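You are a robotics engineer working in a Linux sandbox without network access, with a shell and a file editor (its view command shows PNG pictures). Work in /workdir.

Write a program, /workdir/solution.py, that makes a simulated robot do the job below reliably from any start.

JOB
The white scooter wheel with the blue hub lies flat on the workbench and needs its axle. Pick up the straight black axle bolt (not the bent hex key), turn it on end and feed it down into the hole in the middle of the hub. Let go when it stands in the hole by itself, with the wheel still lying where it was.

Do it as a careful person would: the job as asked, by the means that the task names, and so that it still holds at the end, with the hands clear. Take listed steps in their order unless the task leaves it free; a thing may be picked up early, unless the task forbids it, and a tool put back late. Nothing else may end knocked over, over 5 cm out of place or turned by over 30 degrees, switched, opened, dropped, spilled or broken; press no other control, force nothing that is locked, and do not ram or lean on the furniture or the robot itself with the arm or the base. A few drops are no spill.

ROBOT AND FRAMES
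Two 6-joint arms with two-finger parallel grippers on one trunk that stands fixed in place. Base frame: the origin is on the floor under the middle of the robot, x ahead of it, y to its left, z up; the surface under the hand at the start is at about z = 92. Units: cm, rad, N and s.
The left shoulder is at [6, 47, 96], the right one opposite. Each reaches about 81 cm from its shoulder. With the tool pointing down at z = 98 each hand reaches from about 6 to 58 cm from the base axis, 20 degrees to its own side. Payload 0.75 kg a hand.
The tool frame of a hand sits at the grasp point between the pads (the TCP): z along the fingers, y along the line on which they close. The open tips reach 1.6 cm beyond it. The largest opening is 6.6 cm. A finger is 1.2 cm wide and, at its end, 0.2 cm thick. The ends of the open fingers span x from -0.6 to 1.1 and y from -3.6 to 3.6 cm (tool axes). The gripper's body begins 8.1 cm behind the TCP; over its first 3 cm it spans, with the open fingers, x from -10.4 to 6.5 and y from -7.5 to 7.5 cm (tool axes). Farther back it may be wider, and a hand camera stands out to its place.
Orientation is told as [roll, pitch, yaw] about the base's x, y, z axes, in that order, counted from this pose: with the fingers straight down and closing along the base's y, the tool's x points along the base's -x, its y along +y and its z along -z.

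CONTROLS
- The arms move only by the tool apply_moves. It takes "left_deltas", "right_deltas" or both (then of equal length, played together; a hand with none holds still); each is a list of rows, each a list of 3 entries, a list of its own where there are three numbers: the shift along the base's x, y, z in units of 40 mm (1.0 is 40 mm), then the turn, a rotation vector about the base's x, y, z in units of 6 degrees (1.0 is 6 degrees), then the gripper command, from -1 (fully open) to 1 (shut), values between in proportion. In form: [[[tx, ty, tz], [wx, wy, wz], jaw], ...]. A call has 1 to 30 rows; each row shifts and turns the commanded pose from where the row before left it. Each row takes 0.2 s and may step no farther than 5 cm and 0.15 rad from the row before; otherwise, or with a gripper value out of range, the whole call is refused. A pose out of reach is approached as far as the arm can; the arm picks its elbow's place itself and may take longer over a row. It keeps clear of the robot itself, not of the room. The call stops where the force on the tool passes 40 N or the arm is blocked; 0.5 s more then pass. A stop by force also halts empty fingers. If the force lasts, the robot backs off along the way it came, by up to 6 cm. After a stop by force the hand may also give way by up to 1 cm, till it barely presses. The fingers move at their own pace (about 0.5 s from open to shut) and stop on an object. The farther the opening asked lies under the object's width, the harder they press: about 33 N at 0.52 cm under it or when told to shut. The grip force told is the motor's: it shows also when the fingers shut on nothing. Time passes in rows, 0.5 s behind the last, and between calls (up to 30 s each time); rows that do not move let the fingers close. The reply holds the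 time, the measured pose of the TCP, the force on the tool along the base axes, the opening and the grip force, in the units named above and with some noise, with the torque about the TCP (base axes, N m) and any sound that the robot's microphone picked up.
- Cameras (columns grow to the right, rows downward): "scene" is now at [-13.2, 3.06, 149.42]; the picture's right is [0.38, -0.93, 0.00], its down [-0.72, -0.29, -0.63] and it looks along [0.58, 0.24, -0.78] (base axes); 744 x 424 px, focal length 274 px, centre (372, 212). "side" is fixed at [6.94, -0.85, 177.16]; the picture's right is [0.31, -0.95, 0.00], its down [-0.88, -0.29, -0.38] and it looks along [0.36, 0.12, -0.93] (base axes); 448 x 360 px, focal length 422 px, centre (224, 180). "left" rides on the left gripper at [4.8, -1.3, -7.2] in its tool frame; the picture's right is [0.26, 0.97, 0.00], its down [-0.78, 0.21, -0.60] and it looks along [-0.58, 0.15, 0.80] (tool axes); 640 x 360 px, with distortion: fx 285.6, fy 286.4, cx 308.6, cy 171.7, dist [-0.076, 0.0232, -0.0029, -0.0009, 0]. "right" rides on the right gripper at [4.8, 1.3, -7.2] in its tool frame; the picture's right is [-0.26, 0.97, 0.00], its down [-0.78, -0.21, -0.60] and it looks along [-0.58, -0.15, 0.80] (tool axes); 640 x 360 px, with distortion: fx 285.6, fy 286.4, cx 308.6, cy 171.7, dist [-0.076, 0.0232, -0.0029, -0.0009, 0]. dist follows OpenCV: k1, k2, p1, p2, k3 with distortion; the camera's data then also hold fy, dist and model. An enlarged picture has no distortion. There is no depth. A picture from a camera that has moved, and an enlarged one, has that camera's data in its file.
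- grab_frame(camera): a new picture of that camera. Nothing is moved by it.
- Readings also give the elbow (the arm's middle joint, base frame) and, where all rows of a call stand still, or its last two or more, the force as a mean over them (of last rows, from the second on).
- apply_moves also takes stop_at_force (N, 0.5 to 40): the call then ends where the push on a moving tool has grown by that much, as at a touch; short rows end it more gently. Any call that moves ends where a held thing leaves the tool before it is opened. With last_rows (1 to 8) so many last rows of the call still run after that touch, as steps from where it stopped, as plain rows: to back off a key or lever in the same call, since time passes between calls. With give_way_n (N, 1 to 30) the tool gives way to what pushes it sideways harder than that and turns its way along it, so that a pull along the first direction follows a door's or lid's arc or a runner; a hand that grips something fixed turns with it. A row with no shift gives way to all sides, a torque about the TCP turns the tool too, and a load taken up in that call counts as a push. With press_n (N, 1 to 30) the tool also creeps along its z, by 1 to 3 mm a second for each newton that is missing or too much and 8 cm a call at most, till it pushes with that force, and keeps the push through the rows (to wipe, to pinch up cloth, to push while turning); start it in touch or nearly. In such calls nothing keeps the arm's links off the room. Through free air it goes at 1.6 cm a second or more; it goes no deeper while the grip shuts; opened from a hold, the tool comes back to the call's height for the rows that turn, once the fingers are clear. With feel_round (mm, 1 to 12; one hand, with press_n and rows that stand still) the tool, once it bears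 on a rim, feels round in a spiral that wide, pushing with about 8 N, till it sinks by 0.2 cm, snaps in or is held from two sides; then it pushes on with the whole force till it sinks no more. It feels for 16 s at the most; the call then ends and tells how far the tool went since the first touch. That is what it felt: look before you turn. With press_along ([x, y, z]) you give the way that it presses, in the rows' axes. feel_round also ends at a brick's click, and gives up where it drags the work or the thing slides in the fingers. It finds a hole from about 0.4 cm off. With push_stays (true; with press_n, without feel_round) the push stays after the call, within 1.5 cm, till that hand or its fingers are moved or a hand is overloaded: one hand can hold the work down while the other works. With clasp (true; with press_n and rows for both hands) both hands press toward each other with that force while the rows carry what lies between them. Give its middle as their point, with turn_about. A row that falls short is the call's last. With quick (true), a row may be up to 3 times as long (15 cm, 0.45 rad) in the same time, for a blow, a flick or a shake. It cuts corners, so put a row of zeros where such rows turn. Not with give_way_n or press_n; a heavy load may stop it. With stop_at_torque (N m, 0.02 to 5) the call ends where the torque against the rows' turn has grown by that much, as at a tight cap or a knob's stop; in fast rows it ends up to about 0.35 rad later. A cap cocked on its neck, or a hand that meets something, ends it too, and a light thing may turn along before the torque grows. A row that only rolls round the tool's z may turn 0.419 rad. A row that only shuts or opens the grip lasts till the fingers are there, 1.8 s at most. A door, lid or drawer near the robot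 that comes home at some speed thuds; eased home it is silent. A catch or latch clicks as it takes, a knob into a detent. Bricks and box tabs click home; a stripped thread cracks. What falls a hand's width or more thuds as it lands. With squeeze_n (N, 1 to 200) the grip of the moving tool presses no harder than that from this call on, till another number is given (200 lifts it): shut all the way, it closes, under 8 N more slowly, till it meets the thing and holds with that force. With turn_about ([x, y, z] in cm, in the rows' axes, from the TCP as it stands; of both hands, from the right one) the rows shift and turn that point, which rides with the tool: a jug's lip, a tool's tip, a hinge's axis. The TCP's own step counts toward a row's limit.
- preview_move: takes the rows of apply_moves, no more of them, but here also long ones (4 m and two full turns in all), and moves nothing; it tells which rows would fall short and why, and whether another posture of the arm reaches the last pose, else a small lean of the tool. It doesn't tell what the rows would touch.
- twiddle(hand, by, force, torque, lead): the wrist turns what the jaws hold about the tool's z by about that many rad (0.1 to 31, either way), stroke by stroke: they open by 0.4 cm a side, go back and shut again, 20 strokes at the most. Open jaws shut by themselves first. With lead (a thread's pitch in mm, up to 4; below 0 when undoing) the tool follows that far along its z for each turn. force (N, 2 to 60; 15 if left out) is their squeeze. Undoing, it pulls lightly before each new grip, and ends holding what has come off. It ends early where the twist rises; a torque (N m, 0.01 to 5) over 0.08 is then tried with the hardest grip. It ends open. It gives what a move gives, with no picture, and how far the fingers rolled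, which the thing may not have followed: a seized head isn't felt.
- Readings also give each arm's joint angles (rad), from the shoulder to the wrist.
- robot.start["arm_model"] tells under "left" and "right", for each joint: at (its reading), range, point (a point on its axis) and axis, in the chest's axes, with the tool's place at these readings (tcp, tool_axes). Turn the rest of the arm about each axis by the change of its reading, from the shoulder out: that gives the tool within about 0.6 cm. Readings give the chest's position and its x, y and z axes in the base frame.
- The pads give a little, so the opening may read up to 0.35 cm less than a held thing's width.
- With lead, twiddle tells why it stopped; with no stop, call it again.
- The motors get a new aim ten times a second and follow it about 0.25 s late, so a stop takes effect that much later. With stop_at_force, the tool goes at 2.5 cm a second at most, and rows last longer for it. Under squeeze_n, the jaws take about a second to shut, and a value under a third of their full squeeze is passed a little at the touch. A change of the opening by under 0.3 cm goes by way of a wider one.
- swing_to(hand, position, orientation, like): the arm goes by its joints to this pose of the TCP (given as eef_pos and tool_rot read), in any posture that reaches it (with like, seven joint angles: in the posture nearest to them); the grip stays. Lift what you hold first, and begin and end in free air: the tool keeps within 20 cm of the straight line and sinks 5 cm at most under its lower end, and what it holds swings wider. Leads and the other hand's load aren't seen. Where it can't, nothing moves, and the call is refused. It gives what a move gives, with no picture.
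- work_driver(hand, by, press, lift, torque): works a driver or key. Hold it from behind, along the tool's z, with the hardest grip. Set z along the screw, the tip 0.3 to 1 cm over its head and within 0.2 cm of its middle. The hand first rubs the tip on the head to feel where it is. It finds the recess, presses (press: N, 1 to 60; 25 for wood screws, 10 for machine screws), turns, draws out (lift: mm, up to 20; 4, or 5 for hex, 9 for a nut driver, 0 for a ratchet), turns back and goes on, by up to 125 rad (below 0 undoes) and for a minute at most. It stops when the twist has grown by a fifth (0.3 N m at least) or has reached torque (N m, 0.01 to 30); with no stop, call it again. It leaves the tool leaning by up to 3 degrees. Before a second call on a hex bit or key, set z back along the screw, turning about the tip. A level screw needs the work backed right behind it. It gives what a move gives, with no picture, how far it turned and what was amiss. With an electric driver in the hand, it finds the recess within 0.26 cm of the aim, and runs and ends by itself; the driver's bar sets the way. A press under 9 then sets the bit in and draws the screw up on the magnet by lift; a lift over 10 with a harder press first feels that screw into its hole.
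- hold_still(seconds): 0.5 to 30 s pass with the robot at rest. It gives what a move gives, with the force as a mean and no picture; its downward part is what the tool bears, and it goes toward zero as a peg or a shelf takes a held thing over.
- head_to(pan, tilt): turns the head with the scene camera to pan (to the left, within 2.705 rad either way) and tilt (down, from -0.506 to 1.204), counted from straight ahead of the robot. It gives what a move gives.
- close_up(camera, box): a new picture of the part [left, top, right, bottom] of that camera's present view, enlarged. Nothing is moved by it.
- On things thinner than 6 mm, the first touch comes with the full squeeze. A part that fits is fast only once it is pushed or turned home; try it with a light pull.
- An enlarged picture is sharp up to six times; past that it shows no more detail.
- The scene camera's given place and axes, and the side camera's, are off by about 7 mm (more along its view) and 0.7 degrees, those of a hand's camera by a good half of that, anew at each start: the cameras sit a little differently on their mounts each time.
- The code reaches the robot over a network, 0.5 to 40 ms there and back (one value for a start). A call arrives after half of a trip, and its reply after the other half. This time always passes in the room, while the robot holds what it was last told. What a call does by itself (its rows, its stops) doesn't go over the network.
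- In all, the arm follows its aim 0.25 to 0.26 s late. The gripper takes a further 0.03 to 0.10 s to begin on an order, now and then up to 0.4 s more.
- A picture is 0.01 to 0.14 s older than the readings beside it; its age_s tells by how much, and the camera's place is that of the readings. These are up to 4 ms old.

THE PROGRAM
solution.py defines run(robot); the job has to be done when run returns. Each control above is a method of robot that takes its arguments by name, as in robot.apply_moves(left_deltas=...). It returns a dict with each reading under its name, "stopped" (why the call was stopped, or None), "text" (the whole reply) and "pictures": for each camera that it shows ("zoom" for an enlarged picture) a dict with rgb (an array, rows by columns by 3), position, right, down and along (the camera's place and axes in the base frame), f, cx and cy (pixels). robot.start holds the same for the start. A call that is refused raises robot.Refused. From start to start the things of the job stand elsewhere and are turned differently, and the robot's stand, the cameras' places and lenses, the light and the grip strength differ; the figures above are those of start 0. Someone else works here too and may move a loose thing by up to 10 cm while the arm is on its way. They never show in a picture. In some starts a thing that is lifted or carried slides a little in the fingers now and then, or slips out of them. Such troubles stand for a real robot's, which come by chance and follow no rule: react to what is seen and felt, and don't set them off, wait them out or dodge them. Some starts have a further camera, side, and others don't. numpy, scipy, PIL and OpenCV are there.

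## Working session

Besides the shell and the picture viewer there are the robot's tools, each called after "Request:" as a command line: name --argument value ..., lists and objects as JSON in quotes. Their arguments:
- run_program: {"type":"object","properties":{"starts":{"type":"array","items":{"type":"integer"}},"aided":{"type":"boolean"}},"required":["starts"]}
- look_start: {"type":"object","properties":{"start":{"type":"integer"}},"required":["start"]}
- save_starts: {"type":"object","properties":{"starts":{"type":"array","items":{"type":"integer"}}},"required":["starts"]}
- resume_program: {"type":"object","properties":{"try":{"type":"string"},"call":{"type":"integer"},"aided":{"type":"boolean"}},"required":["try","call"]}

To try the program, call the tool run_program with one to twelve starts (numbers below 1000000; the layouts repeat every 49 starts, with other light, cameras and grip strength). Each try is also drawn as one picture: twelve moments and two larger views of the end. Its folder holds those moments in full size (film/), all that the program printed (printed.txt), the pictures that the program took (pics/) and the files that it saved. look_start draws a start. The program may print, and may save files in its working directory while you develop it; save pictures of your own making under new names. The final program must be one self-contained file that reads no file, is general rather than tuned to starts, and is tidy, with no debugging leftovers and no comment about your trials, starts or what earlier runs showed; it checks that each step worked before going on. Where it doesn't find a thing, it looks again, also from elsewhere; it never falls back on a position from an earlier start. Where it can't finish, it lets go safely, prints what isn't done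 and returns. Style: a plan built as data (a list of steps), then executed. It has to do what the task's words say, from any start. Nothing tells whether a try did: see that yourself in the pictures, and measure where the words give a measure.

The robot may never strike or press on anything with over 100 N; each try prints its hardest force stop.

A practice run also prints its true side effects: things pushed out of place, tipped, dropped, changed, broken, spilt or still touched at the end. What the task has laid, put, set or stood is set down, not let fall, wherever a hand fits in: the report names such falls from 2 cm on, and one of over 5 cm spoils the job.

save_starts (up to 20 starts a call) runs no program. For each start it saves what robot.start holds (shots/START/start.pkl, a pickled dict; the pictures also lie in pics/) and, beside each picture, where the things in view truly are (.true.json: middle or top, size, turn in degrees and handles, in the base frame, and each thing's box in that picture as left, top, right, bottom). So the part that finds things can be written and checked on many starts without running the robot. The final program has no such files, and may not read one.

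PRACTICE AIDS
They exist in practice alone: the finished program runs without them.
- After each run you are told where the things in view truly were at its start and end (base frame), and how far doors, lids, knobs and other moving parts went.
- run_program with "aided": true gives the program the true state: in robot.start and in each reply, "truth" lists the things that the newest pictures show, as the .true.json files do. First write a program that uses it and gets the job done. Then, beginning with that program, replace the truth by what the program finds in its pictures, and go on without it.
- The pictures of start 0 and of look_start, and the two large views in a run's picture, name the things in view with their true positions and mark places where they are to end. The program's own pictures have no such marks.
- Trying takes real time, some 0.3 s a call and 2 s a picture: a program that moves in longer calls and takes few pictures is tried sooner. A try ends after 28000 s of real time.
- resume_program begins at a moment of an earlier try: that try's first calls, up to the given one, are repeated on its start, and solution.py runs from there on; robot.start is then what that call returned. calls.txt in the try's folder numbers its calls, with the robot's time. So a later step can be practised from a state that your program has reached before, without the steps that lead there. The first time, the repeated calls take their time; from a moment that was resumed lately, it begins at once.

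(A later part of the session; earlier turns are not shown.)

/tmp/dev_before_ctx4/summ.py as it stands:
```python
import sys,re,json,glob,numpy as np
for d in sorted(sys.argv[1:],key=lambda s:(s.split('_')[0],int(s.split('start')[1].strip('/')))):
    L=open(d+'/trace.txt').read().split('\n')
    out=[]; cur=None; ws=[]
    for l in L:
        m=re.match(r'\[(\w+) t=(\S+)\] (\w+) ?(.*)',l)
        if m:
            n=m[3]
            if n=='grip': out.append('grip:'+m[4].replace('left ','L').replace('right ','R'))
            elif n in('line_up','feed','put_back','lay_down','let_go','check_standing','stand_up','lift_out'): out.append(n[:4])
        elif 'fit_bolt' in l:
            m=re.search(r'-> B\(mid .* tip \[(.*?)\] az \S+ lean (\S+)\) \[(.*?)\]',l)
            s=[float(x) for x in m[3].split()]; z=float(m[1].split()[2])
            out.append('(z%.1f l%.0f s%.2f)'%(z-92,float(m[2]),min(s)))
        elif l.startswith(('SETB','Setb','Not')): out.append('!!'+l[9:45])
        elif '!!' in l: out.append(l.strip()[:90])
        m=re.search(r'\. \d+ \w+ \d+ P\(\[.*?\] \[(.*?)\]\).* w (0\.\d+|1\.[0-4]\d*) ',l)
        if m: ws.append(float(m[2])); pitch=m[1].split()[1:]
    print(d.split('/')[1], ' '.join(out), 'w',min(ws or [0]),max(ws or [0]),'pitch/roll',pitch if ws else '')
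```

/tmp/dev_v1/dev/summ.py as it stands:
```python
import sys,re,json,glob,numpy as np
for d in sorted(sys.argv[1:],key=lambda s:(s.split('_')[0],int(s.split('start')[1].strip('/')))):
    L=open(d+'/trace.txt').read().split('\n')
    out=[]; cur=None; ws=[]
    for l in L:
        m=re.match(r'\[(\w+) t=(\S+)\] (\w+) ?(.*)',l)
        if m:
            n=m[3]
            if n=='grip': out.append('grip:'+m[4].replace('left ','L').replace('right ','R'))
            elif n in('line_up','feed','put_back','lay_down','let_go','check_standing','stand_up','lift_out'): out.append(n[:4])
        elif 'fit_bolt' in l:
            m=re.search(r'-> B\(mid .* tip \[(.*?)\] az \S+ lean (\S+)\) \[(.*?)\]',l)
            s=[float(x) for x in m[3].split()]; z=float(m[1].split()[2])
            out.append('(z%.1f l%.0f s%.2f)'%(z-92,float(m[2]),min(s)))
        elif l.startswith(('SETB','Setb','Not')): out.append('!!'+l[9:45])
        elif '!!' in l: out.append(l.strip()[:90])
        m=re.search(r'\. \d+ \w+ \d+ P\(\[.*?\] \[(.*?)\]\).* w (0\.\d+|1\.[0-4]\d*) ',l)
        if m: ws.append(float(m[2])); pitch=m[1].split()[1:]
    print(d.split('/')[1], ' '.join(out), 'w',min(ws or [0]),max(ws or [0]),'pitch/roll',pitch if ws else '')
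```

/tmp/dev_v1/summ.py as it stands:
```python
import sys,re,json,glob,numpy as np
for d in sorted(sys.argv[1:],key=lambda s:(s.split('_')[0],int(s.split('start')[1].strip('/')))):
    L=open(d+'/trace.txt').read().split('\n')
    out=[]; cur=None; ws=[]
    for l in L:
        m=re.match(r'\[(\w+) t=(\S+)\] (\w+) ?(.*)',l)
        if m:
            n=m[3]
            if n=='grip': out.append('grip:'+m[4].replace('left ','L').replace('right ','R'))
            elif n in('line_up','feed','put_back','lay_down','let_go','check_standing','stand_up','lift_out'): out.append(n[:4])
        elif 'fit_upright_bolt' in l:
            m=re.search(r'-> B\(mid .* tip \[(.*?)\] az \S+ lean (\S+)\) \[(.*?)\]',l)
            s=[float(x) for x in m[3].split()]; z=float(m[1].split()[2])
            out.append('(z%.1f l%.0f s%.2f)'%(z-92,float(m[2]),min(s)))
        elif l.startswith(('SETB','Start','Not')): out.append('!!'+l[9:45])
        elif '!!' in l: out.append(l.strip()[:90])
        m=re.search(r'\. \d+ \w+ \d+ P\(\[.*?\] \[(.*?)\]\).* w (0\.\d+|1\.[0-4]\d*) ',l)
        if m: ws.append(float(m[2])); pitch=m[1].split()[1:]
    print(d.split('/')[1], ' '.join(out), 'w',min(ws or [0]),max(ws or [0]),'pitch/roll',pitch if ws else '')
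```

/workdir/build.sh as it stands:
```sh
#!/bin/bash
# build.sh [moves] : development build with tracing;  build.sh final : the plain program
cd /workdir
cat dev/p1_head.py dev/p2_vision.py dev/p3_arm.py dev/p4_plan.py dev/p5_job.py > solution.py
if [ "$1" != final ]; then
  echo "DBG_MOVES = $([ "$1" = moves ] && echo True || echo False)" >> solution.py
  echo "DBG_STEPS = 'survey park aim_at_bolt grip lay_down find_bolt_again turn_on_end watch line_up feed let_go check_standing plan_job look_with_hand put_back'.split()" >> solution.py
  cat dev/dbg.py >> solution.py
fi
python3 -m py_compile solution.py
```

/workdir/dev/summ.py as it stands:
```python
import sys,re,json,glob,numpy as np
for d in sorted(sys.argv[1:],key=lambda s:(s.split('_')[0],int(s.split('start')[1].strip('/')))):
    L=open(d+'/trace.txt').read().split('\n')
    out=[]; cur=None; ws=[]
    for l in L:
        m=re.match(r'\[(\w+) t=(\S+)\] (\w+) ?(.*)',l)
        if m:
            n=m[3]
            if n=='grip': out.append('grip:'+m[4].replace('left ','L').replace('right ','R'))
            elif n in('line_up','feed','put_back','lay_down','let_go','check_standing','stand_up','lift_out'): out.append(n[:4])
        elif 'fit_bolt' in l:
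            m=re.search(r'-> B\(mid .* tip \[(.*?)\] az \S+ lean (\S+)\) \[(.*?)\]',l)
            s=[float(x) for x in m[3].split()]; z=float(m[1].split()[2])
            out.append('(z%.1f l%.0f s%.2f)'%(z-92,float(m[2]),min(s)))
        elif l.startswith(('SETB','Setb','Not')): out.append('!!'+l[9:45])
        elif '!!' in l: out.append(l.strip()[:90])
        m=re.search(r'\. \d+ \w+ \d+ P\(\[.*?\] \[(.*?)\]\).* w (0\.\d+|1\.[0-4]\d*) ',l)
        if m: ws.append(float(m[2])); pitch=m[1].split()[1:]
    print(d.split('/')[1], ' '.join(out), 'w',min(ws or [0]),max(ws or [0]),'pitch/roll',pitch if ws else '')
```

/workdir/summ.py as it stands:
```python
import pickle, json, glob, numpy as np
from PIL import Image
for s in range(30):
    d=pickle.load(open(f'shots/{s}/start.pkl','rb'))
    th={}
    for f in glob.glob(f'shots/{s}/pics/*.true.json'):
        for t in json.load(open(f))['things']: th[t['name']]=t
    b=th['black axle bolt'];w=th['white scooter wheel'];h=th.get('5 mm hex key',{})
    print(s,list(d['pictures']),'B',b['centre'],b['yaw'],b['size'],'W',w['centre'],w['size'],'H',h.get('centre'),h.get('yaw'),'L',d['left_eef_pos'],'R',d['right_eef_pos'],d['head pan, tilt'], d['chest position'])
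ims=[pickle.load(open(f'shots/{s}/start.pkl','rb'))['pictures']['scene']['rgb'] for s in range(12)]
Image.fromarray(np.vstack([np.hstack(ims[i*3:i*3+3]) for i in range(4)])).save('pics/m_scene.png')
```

Request:
run_program --starts '[45,94,143,192,83,84,85,86]' --aided true

```text
start 45: the program ran to its end; ended at 154 s after 117 calls; force stops 0; side effects: none; picture: runs/027_start45/film.png
truly, at the start (base frame, cm): black axle bolt middle [55.5, 8.8, 92.6], turned 163.0 degrees; white scooter wheel middle [55.0, 17.0, 93.2], turned -90.0 degrees; sponge middle [61.0, -22.0, 93.6]; 5 mm hex key middle [62.0, 7.0, 92.2], turned -80.0 degrees; sanding block middle [65.0, -8.0, 93.5], turned -5.0 degrees; red wheel bearing middle [61.5, 40.3, 92.3], turned -90.0 degrees
truly, at the end (base frame, cm): black axle bolt middle [55.0, 17.0, 95.4], turned -161.0 degrees; white scooter wheel middle [55.0, 17.0, 93.2], turned -90.0 degrees; red wheel bearing middle [61.5, 40.3, 92.3], turned -90.0 degrees; red wheel bearing middle [61.5, 43.9, 92.3], turned -90.0 degrees; red wheel bearing middle [61.5, 47.5, 92.3], turned -90.0 degrees; parts scale tare button middle [60.4, 55.5, 93.9], slid to -0.0 (shut 0.0, open 0.2)
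truly, parts that move: roller drum turns from 0 (shut) to 360 (open) degrees: -0.2 at the start, -0.2 to -0.2 on the way, -0.2 at the end; parts scale tare button slides from 0 (shut) to 2 (open) mm: -0 at the start, -0 to -0 on the way, -0 at the end
t=22.8 Setback: the bolt is not where it was.
t=154.2 end 117 154.2 (([55.0, 17.0, 95.4], -161.0, 88), [55.0, 17.0, 93.2])

start 94: the program ran to its end; ended at 117 s after 92 calls; force stops 0; side effects: none; picture: runs/027_start94/film.png
truly, at the start (base frame, cm): black axle bolt middle [55.5, 8.8, 92.6], turned 163.0 degrees; white scooter wheel middle [55.0, 17.0, 93.2], turned -90.0 degrees; 5 mm hex key middle [62.0, 7.0, 92.2], turned -80.0 degrees; heat gun switch middle [67.6, -45.2, 97.2], slid to -0.0 (shut 0.0, open 1.4); red wheel bearing middle [61.5, 40.3, 92.3], turned -90.0 degrees
truly, at the end (base frame, cm): black axle bolt middle [55.2, 17.0, 95.4], turned 75.0 degrees; white scooter wheel middle [55.0, 17.0, 93.2], turned -90.0 degrees; red wheel bearing middle [61.5, 40.3, 92.3], turned -90.0 degrees; red wheel bearing middle [61.5, 43.9, 92.3], turned -90.0 degrees; red wheel bearing middle [61.5, 47.5, 92.3], turned -90.0 degrees; parts scale tare button middle [60.4, 55.5, 93.9], slid to -0.0 (shut 0.0, open 0.2)
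truly, parts that move: heat gun switch slides from 0 (shut) to 14 (open) mm: -0 at the start, -0 to -0 on the way, -0 at the end; parts scale tare button slides from 0 (shut) to 2 (open) mm: -0 at the start, -0 to -0 on the way, -0 at the end; roller drum turns from 0 (shut) to 360 (open) degrees: -0.2 at the start, -0.2 to -0.2 on the way, -0.2 at the end
t=117.3 end 92 117.3 (([55.2, 17.0, 95.4], 75.0, 88), [55.0, 17.0, 93.2])

start 143: the program ran to its end; ended at 139 s after 108 calls; force stops 0; side effects: none; picture: runs/027_start143/film.png
truly, at the start (base frame, cm): black axle bolt middle [55.5, 8.8, 92.6], turned 163.0 degrees; white scooter wheel middle [55.0, 17.0, 93.2], turned -90.0 degrees; red wheel bearing middle [61.5, 40.3, 92.3], turned -90.0 degrees; red wheel bearing middle [61.5, 43.9, 92.3], turned -90.0 degrees; sponge middle [61.0, -22.0, 93.6]; red wheel bearing middle [61.5, 47.5, 92.3], turned -90.0 degrees; 5 mm hex key middle [62.0, 7.0, 92.2], turned -80.0 degrees; sanding block middle [65.0, -8.0, 93.5], turned -5.0 degrees
truly, at the end (base frame, cm): black axle bolt middle [54.9, 17.2, 95.4], turned 142.0 degrees; white scooter wheel middle [55.0, 17.1, 93.2], turned -91.0 degrees; red wheel bearing middle [61.5, 40.3, 92.3], turned -90.0 degrees; red wheel bearing middle [61.5, 43.9, 92.3], turned -90.0 degrees; red wheel bearing middle [61.5, 47.5, 92.3], turned -90.0 degrees; parts scale tare button middle [60.4, 55.5, 93.9], slid to -0.0 (shut 0.0, open 0.2)
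truly, parts that move: parts scale tare button slides from 0 (shut) to 2 (open) mm: -0 at the start, -0 to -0 on the way, -0 at the end; roller drum turns from 0 (shut) to 360 (open) degrees: -0.2 at the start, -0.2 to -0.2 on the way, -0.2 at the end
t=139.3 end 108 139.3 (([54.9, 17.2, 95.4], 142.0, 88), [55.0, 17.1, 93.2])

start 192: the program ran to its end; ended at 151 s after 116 calls; force stops 0; side effects: none; picture: runs/027_start192/film.png
truly, at the start (base frame, cm): black axle bolt middle [55.5, 8.8, 92.6], turned 163.0 degrees; white scooter wheel middle [55.0, 17.0, 93.2], turned -90.0 degrees; 5 mm hex key middle [62.0, 7.0, 92.2], turned -80.0 degrees; sponge middle [61.0, -22.0, 93.6]; sanding block middle [65.0, -8.0, 93.5], turned -5.0 degrees; red wheel bearing middle [61.5, 40.3, 92.3], turned -90.0 degrees
truly, at the end (base frame, cm): black axle bolt middle [55.0, 17.0, 95.4], turned 139.0 degrees; white scooter wheel middle [55.0, 17.0, 93.2], turned -90.0 degrees; red wheel bearing middle [61.5, 40.3, 92.3], turned -90.0 degrees; red wheel bearing middle [61.5, 43.9, 92.3], turned -90.0 degrees; red wheel bearing middle [61.5, 47.5, 92.3], turned -90.0 degrees; parts scale tare button middle [60.4, 55.5, 93.9], slid to -0.0 (shut 0.0, open 0.2)
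truly, parts that move: parts scale tare button slides from 0 (shut) to 2 (open) mm: -0 at the start, -0 to -0 on the way, -0 at the end; roller drum turns from 0 (shut) to 360 (open) degrees: -0.2 at the start, -0.2 to -0.2 on the way, -0.2 at the end
t=24.9 Setback: the bolt is not where it was.
t=151.0 end 116 151.0 (([55.0, 17.0, 95.4], 139.0, 88), [55.0, 17.0, 93.2])

start 83: the program ran to its end; ended at 86 s after 67 calls; force stops 0; side effects: none; picture: runs/027_start83/film.png
truly, at the start (base frame, cm): black axle bolt middle [33.3, -4.0, 92.6], turned -45.0 degrees; white scooter wheel middle [50.0, -3.0, 93.2], turned -90.0 degrees; 5 mm hex key middle [57.0, -13.0, 92.2], turned -80.0 degrees; red wheel bearing middle [56.5, 20.3, 92.3], turned -90.0 degrees; red wheel bearing middle [56.5, 23.9, 92.3], turned -90.0 degrees; red wheel bearing middle [56.5, 27.5, 92.3], turned -90.0 degrees; sanding block middle [60.0, -28.0, 93.5], turned -5.0 degrees; parts scale tare button middle [55.4, 35.5, 93.9], slid to -0.0 (shut 0.0, open 0.2)
truly, at the end (base frame, cm): black axle bolt middle [49.9, -3.0, 95.4], turned -100.0 degrees; white scooter wheel middle [50.0, -3.0, 93.2], turned -90.0 degrees; parts scale tare button middle [55.4, 35.5, 93.9], slid to -0.0 (shut 0.0, open 0.2); sponge middle [56.0, -42.0, 93.6]; red wheel bearing middle [56.5, 27.5, 92.3], turned -90.0 degrees; red wheel bearing middle [56.5, 23.9, 92.3], turned -90.0 degrees; sanding block middle [60.0, -28.0, 93.5], turned -5.0 degrees; red wheel bearing middle [56.5, 20.3, 92.3], turned -90.0 degrees; parts scale middle [64.0, 41.0, 92.9], turned -90.0 degrees; bath lid middle [62.7, 65.0, 111.6], turned -90.0 degrees
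truly, parts that move: parts scale tare button slides from 0 (shut) to 2 (open) mm: -0 at the start, -0 to -0 on the way, -0 at the end; ultrasonic bath power button slides from 0 (shut) to 2 (open) mm: -0 at the start, -0 to -0 on the way, -0 at the end; ultrasonic bath timer knob turns from 0 (shut) to 270 (open) degrees: 0 at the start, 0 to 0 on the way, 0 at the end; roller drum turns from 0 (shut) to 360 (open) degrees: -0.2 at the start, -0.2 to -0.2 on the way, -0.2 at the end
t=85.8 end 67 85.8 (([49.9, -3.0, 95.4], -100.0, 88), [50.0, -3.0, 93.2])

start 84: the program ran to its end; ended at 120 s after 85 calls; force stops 0; side effects: none; picture: runs/027_start84/film.png
truly, at the start (base frame, cm): black axle bolt middle [40.2, -17.0, 92.6], turned -84.0 degrees; white scooter wheel middle [55.0, -8.0, 93.2], turned -90.0 degrees; ultrasonic bath power button middle [58.7, 50.5, 94.6], slid to -0.0 (shut 0.0, open 0.2); ultrasonic bath timer knob middle [58.1, 56.6, 95.2], turned to 0.0 degrees (shut 0.0, open 270.0); 5 mm hex key middle [62.0, -18.0, 92.2], turned -80.0 degrees; sanding block middle [65.0, -33.0, 93.5], turned -5.0 degrees; sponge middle [61.0, -47.0, 93.6]; bath lid middle [67.7, 60.0, 111.6], turned -90.0 degrees; parts scale tare button middle [60.4, 30.5, 93.9], slid to -0.0 (shut 0.0, open 0.2); ultrasonic bath middle [67.7, 60.0, 101.0], turned -90.0 degrees
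truly, at the end (base frame, cm): black axle bolt middle [55.0, -7.9, 95.4], turned -122.0 degrees; white scooter wheel middle [55.0, -8.0, 93.2], turned -90.0 degrees; ultrasonic bath timer knob middle [58.1, 56.6, 95.2], turned to 0.0 degrees (shut 0.0, open 270.0); sponge middle [61.0, -47.0, 93.6]; parts scale tare button middle [60.4, 30.5, 93.9], slid to -0.0 (shut 0.0, open 0.2)
truly, parts that move: ultrasonic bath power button slides from 0 (shut) to 2 (open) mm: -0 at the start, -0 to -0 on the way, -0 at the end; ultrasonic bath timer knob turns from 0 (shut) to 270 (open) degrees: 0 at the start, 0 to 0 on the way, 0 at the end; parts scale tare button slides from 0 (shut) to 2 (open) mm: -0 at the start, -0 to -0 on the way, -0 at the end; roller drum turns from 0 (shut) to 360 (open) degrees: -0.2 at the start, -0.2 to -0.2 on the way, -0.2 at the end
t=17.9 Setback: the bolt is not where it was.
t=42.1 Setback: the bolt is not where it was.
t=119.8 end 85 119.8 (([55.0, -7.9, 95.4], -122.0, 88), [55.0, -8.0, 93.2])

start 85: the program ran to its end; ended at 211 s after 153 calls; force stops 0; side effects: none; picture: runs/027_start85/film.png
truly, at the start (base frame, cm): black axle bolt middle [39.5, -0.4, 92.6], turned 39.0 degrees; white scooter wheel middle [50.0, 12.0, 93.2], turned -90.0 degrees; 5 mm hex key middle [57.0, 2.0, 92.2], turned -80.0 degrees; sanding block middle [60.0, -13.0, 93.5], turned -5.0 degrees; red wheel bearing middle [56.5, 35.3, 92.3], turned -90.0 degrees; sponge middle [56.0, -27.0, 93.6]; red wheel bearing middle [56.5, 38.9, 92.3], turned -90.0 degrees
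truly, at the end (base frame, cm): black axle bolt middle [49.9, 12.1, 95.4], turned -12.0 degrees; white scooter wheel middle [50.0, 12.0, 93.2], turned -90.0 degrees; parts scale tare button middle [55.4, 50.5, 93.9], slid to -0.0 (shut 0.0, open 0.2); red wheel bearing middle [56.5, 38.9, 92.3], turned -90.0 degrees; red wheel bearing middle [56.5, 42.5, 92.3], turned -90.0 degrees; red wheel bearing middle [56.5, 35.3, 92.3], turned -90.0 degrees; sponge middle [56.0, -27.0, 93.6]; heat gun switch middle [62.6, -50.2, 97.2], slid to -0.0 (shut 0.0, open 1.4)
truly, parts that move: parts scale tare button slides from 0 (shut) to 2 (open) mm: -0 at the start, -0 to -0 on the way, -0 at the end; heat gun switch slides from 0 (shut) to 14 (open) mm: -0 at the start, -0 to -0 on the way, -0 at the end; roller drum turns from 0 (shut) to 360 (open) degrees: -0.2 at the start, -0.2 to -0.2 on the way, -0.2 at the end
t=38.5 Setback: the right arm's move ended early: stopped in row 7 (right hand): the held thing left the tool; the commanded pose is now the measured one.
t=77.3 Setback: the bolt is not between the fingers.
t=211.0 end 153 211.0 (([49.9, 12.1, 95.4], -12.0, 88), [50.0, 12.0, 93.2])

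start 86: the program ran to its end; ended at 160 s after 123 calls; force stops 0; side effects: none; picture: runs/027_start86/film.png
truly, at the start (base frame, cm): black axle bolt middle [44.4, -23.6, 92.6], turned -105.0 degrees; white scooter wheel middle [50.0, -3.0, 93.2], turned -90.0 degrees; ultrasonic bath power button middle [53.7, 55.5, 94.6], slid to -0.0 (shut 0.0, open 0.2); ultrasonic bath timer knob middle [53.1, 61.6, 95.2], turned to 0.0 degrees (shut 0.0, open 270.0); parts scale tare button middle [55.4, 35.5, 93.9], slid to -0.0 (shut 0.0, open 0.2); bath lid middle [62.7, 65.0, 111.6], turned -90.0 degrees; parts scale middle [64.0, 41.0, 92.9], turned -90.0 degrees; ultrasonic bath middle [62.7, 65.0, 101.0], turned -90.0 degrees; red wheel bearing middle [56.5, 27.5, 92.3], turned -90.0 degrees; 5 mm hex key middle [57.0, -13.0, 92.2], turned -80.0 degrees; red wheel bearing middle [56.5, 23.9, 92.3], turned -90.0 degrees; sanding block middle [60.0, -28.0, 93.5], turned -5.0 degrees; red wheel bearing middle [56.5, 20.3, 92.3], turned -90.0 degrees; sponge middle [56.0, -42.0, 93.6]
truly, at the end (base frame, cm): black axle bolt middle [50.0, -3.1, 95.4], turned -73.0 degrees; white scooter wheel middle [50.0, -3.0, 93.2], turned -90.0 degrees; sponge middle [56.0, -42.0, 93.6]; parts scale tare button middle [55.4, 35.5, 93.9], slid to -0.0 (shut 0.0, open 0.2); red wheel bearing middle [56.5, 27.5, 92.3], turned -90.0 degrees; red wheel bearing middle [56.5, 23.9, 92.3], turned -90.0 degrees; sanding block middle [60.0, -28.0, 93.5], turned -5.0 degrees; red wheel bearing middle [56.5, 20.3, 92.3], turned -90.0 degrees
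truly, parts that move: ultrasonic bath power button slides from 0 (shut) to 2 (open) mm: -0 at the start, -0 to -0 on the way, -0 at the end; ultrasonic bath timer knob turns from 0 (shut) to 270 (open) degrees: 0 at the start, 0 to 0 on the way, 0 at the end; parts scale tare button slides from 0 (shut) to 2 (open) mm: -0 at the start, -0 to -0 on the way, -0 at the end; roller drum turns from 0 (shut) to 360 (open) degrees: -0.2 at the start, -0.2 to -0.2 on the way, -0.2 at the end
t=35.9 Setback: the bolt is not between the fingers.
t=159.5 end 123 159.5 (([50.0, -3.1, 95.4], -73.0, 88), [50.0, -3.0, 93.2])
```

```bash
cd /workdir; python3 dev/summ.py runs/027_* | cut -c1-330; for s in 45 192 84; do echo == $s; grep -v '^      \. \|     go \|dark_w\|park' runs/027_start$s/trace.txt | cut -c1-190 | awk '/grip /{exit} {print}' | tail -22; done
```

```text
027_start45 !!the bolt is not where it was. grip:LG(0,65,0,0) lay_ grip:LG(0,116,0,0) line (z6.6 l6 s0.55) (z3.0 l2 s0.60) feed (z-0.0 l2 s0.45) let_ chec (z-0.0 l0 s0.69) w 0.57 0.65 pitch/roll ['32.6', '-0.5']
027_start83 grip:RG(0,116,0,0) line (z6.9 l3 s0.67) (z3.4 l0 s0.66) (z3.2 l0 s0.67) feed (z0.2 l0 s0.47) let_ chec (z-0.1 l0 s0.68) w 0.57 0.57 pitch/roll ['29.', '-2.9']
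027_start84 !!the bolt is not where it was. !!the bolt is not where it was. grip:RG(0,116,0,0) line (z4.3 l3 s0.63) (z3.3 l0 s0.63) feed (z0.1 l1 s0.45) let_ chec (z-0.1 l0 s0.68) w 0.66 0.66 pitch/roll ['27.6', '-2.2']
027_start85 grip:RG(180,65,0,0) lay_ !! 23 stopped in row 7 (right hand): the held thing left the tool; the commanded pose is n !!the right arm's move ended early: st grip:LG(0,116,0,0) !!the bolt is not between the fingers. grip:LG(180,77,0,0) lay_ grip:LG(0,116,0,0) line (z6.4 l1 s0.47) (z2.9 l2 s0.54) feed (z0.2 l1 s0.35) let
027_start86 grip:RG(0,116,0,0) !!the bolt is not between the fingers. grip:RG(0,90,0,0) lay_ grip:RG(0,116,0,0) line (z5.7 l2 s0.70) (z3.4 l0 s0.68) feed (z0.0 l1 s0.48) let_ chec (z-0.1 l0 s0.67) w 0.0 0.67 pitch/roll ['27.', '-0.4']
027_start94 grip:LG(0,42,0,20) lay_ grip:LG(0,116,0,0) line (z6.9 l6 s0.52) (z3.0 l1 s0.58) feed (z-0.2 l3 s0.42) let_ chec (z-0.0 l0 s0.66) w 0.62 0.65 pitch/roll ['32.7', '0.7']
027_start143 grip:LG(180,116,0,0) lay_ grip:LG(0,116,0,0) line (z6.6 l6 s0.56) (z3.0 l1 s0.61) (z3.2 l0 s0.61) feed (z0.0 l3 s0.44) let_ chec (z-0.1 l0 s0.71) w 0.58 0.64 pitch/roll ['32.2', '-0.4']
027_start192 !!the bolt is not where it was. grip:LG(0,55,0,0) lay_ grip:LG(0,116,0,0) line (z7.1 l6 s0.58) (z3.0 l3 s0.54) (z3.2 l0 s0.52) feed (z0.1 l1 s0.42) let_ chec (z-0.0 l0 s0.65) w 0.67 0.69 pitch/roll ['31.9', '-1.3']
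== 45
[2 t=5.7] survey 
    5 fit_lying_bolt  -> B(mid [54.85  8.36 92.55] tip [51.59  9.34 92.43] az 163.1 lean 88.0) 0.51 | true (([55.5, 8.8, 92.6], 163.0, 1), [55.0, 17.0, 93.2])
    6 fit_lying_bolt  -> B(mid [54.73  8.38 92.55] tip [51.48  9.35 92.43] az 163.4 lean 88.0) 0.52 | true (([55.5, 8.8, 92.6], 163.0, 1), [55.0, 17.0, 93.2])
[6 t=6.9] plan_job 
[6 t=6.9] aim_at_bolt left G(0,55,0,0)
    9 fit_lying_bolt  -> B(mid [56.16  7.72 92.71] tip [52.93  8.77 92.59] az 162.0 lean 88.0) 0.59 | true (([55.5, 8.8, 92.6], 163.0, 1), [55.0, 17.0, 93.2])
    11 fit_lying_bolt  -> B(mid [47.95  7.46 93.91] tip [44.84  8.82 93.8 ] az 156.5 lean 88.0) 0.41 | true (([49.4, 7.6, 92.5], 151.0, 30), [55.0, 17.0, 93.2])
Setback: the bolt is not where it was.
[13 t=28.8] survey 
    16 fit_lying_bolt  -> B(mid [47.57  7.16 92.55] tip [44.65  8.89 92.43] az 149.3 lean 88.0) 0.56 | true (([48.1, 7.5, 92.5], 150.0, 30), [55.0, 17.0, 93.2])
    16 fit_lying_bolt  -> B(mid [47.55  7.15 92.53] tip [44.62  8.89 92.41] az 149.3 lean 88.0) 0.54 | true (([48.1, 7.5, 92.5], 150.0, 30), [55.0, 17.0, 93.2])
    17 fit_lying_bolt  -> B(mid [47.54  7.12 92.55] tip [44.62  8.85 92.43] az 149.3 lean 88.0) 0.62 | true (([48.1, 7.5, 92.5], 150.0, 30), [55.0, 17.0, 93.2])
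[17 t=29.8] plan_job 
[17 t=29.8] aim_at_bolt left G(0,65,0,0)
    20 fit_lying_bolt  -> B(mid [48.24  6.93 93.08] tip [45.33  8.67 92.96] az 149.1 lean 88.0) 0.64 | true (([48.1, 7.5, 92.5], 150.0, 30), [55.0, 17.0, 93.2])
    22 fit_lying_bolt  -> B(mid [48.06  7.03 92.89] tip [45.14  8.77 92.77] az 149.1 lean 88.0) 0.62 | true (([48.1, 7.5, 92.5], 150.0, 30), [55.0, 17.0, 93.2])
== 192
[2 t=5.9] survey 
    5 fit_lying_bolt  -> B(mid [55.54  7.89 92.55] tip [52.29  8.88 92.43] az 163.0 lean 88.0) 0.55 | true (([55.5, 8.8, 92.6], 163.0, 1), [55.0, 17.0, 93.2])
    6 fit_lying_bolt  -> B(mid [55.51  7.9  92.55] tip [52.25  8.86 92.43] az 163.6 lean 88.0) 0.51 | true (([55.5, 8.8, 92.6], 163.0, 1), [55.0, 17.0, 93.2])
[6 t=7.0] plan_job 
[6 t=7.0] aim_at_bolt left G(0,42,0,20)
    9 fit_lying_bolt  -> B(mid [56.49  8.13 92.53] tip [53.23  9.1  92.41] az 163.4 lean 88.0) 0.51 | true (([55.5, 8.8, 92.6], 163.0, 1), [55.0, 17.0, 93.2])
    11 fit_lying_bolt  -> B(mid [54.89  7.41 93.01] tip [51.67  8.5  92.9 ] az 161.3 lean 88.0) 0.61 | true (([54.5, 7.8, 92.5], 163.0, 30), [55.0, 17.0, 93.2])
    13 fit_lying_bolt  -> B(mid [47.94  4.8  95.25] tip [51.28  4.15 95.13] az -11.0 lean 88.0) 0.41 | true (([50.7, 5.3, 92.5], 163.0, 30), [55.0, 17.0, 93.2])
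Setback: the bolt is not where it was.
[15 t=31.1] survey 
    18 fit_lying_bolt  -> B(mid [60.24  6.48 92.55] tip [61.01  3.17 92.43] az -76.9 lean 88.0) 0.44 | true (([50.7, 5.3, 92.5], 163.0, 30), [55.0, 17.0, 93.2])
    18 fit_lying_bolt  -> B(mid [60.45  5.36 92.55] tip [59.98  8.73 92.43] az 98.0 lean 88.0) 0.43 | true (([50.7, 5.3, 92.5], 163.0, 30), [55.0, 17.0, 93.2])
    18 fit_lying_bolt  -> B(mid [50.82  4.52 92.55] tip [47.57  5.52 92.43] az 162.9 lean 88.0) 0.64 | true (([50.7, 5.3, 92.5], 163.0, 30), [55.0, 17.0, 93.2])
    18 fit_lying_bolt  -> B(mid [50.82  4.52 92.55] tip [47.58  5.53 92.43] az 162.9 lean 88.0) 0.65 | true (([50.7, 5.3, 92.5], 163.0, 30), [55.0, 17.0, 93.2])
    19 fit_lying_bolt  -> B(mid [50.78  4.51 92.55] tip [47.53  5.51 92.43] az 162.9 lean 88.0) 0.61 | true (([50.7, 5.3, 92.5], 163.0, 30), [55.0, 17.0, 93.2])
[19 t=32.1] plan_job 
[19 t=32.1] aim_at_bolt left G(0,55,0,0)
    22 fit_lying_bolt  -> B(mid [50.79  4.43 93.  ] tip [47.56  5.5  92.88] az 161.8 lean 88.0) 0.56 | true (([50.7, 5.3, 92.5], 163.0, 30), [55.0, 17.0, 93.2])
    24 fit_lying_bolt  -> B(mid [50.44  4.56 92.95] tip [47.22  5.63 92.83] az 161.6 lean 88.0) 0.58 | true (([50.7, 5.3, 92.5], 163.0, 30), [55.0, 17.0, 93.2])
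== 84
[6 t=4.5] aim_at_bolt right G(0,116,0,0)
    9 fit_lying_bolt  -> B(mid [ 38.94 -11.01  92.54] tip [38.83 -7.61 92.42] az 91.9 lean 88.0) 0.09 | true (([33.7, -21.6, 92.5], -79.0, 30), [55.0, -8.0, 93.2])
Setback: the bolt is not where it was.
[11 t=23.6] survey 
    14 fit_lying_bolt  -> B(mid [ 33.36 -21.61  92.55] tip [ 34.04 -24.93  92.43] az -78.4 lean 88.0) 0.66 | true (([33.7, -21.6, 92.5], -79.0, 30), [55.0, -8.0, 93.2])
    14 fit_lying_bolt  -> B(mid [ 33.33 -21.58  92.56] tip [ 34.01 -24.91  92.44] az -78.5 lean 88.0) 0.66 | true (([33.7, -21.6, 92.5], -79.0, 30), [55.0, -8.0, 93.2])
    15 fit_lying_bolt  -> B(mid [ 33.33 -21.62  92.55] tip [ 33.98 -24.95  92.43] az -79.0 lean 88.0) 0.77 | true (([33.7, -21.6, 92.5], -79.0, 30), [55.0, -8.0, 93.2])
[15 t=24.7] plan_job 
[15 t=24.7] aim_at_bolt right G(0,116,0,0)
    17 fit_lying_bolt  -> B(mid [ 33.26 -21.1   91.57] tip [ 34.06 -24.41  91.45] az -76.3 lean 88.0) 0.66 | true (([33.7, -21.6, 92.5], -79.0, 30), [55.0, -8.0, 93.2])
    19 fit_lying_bolt  -> B(mid [ 32.61 -21.44  93.54] tip [ 33.39 -24.75  93.42] az -76.7 lean 88.0) 0.70 | true (([33.7, -21.6, 92.5], -79.0, 30), [55.0, -8.0, 93.2])
    21 fit_lying_bolt  -> B(mid [ 33.34 -21.19  91.54] tip [ 34.12 -24.5   91.42] az -76.7 lean 88.0) 0.71 | true (([33.7, -21.6, 92.5], -79.0, 30), [55.0, -8.0, 93.2])
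    23 fit_lying_bolt  -> B(mid [ 32.95 -21.38  92.7 ] tip [ 33.73 -24.68  92.58] az -76.6 lean 88.0) 0.71 | true (([33.7, -21.6, 92.5], -79.0, 30), [55.0, -8.0, 93.2])
Setback: the bolt is not where it was.
[25 t=48.6] survey 
    28 fit_lying_bolt  -> B(mid [ 33.35 -21.61  92.55] tip [ 34.03 -24.94  92.43] az -78.5 lean 88.0) 0.66 | true (([33.7, -21.6, 92.5], -79.0, 30), [55.0, -8.0, 93.2])
    28 fit_lying_bolt  -> B(mid [ 33.31 -21.58  92.55] tip [ 32.84 -18.21  92.43] az 98.0 lean 88.0) 0.55 | true (([33.7, -21.6, 92.5], -79.0, 30), [55.0, -8.0, 93.2])
    29 fit_lying_bolt  -> B(mid [ 33.3  -21.64  92.55] tip [ 33.98 -24.97  92.43] az -78.5 lean 88.0) 0.77 | true (([33.7, -21.6, 92.5], -79.0, 30), [55.0, -8.0, 93.2])
[29 t=49.6] plan_job 
[29 t=49.6] aim_at_bolt right G(0,116,0,0)
    31 fit_lying_bolt  -> B(mid [ 33.25 -21.13  91.6 ] tip [ 34.04 -24.43  91.48] az -76.5 lean 88.0) 0.67 | true (([33.7, -21.6, 92.5], -79.0, 30), [55.0, -8.0, 93.2])
    33 fit_lying_bolt  -> B(mid [ 32.93 -21.39  92.67] tip [ 33.71 -24.69  92.55] az -76.7 lean 88.0) 0.71 | true (([33.7, -21.6, 92.5], -79.0, 30), [55.0, -8.0, 93.2])
```

```bash
cd /workdir; ./build.sh final; wc -l solution.py; awk 'length>120{print FILENAME": "FNR": "length}' solution.py; python3 -m pyflakes solution.py 2>&1 | head; grep -n 'open(\|truth\|DBG\|pickle\|json' solution.py; md5sum solution.py; cp solution.py /tmp/final_v2.py; mkdir -p /tmp/dev_v2 && cp dev/p[1-5]_*.py /tmp/dev_v2/
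```

```text
1067 solution.py
python3.13: No module named pyflakes
9b663e398c47cea1d305121a07b9250c  solution.py
```

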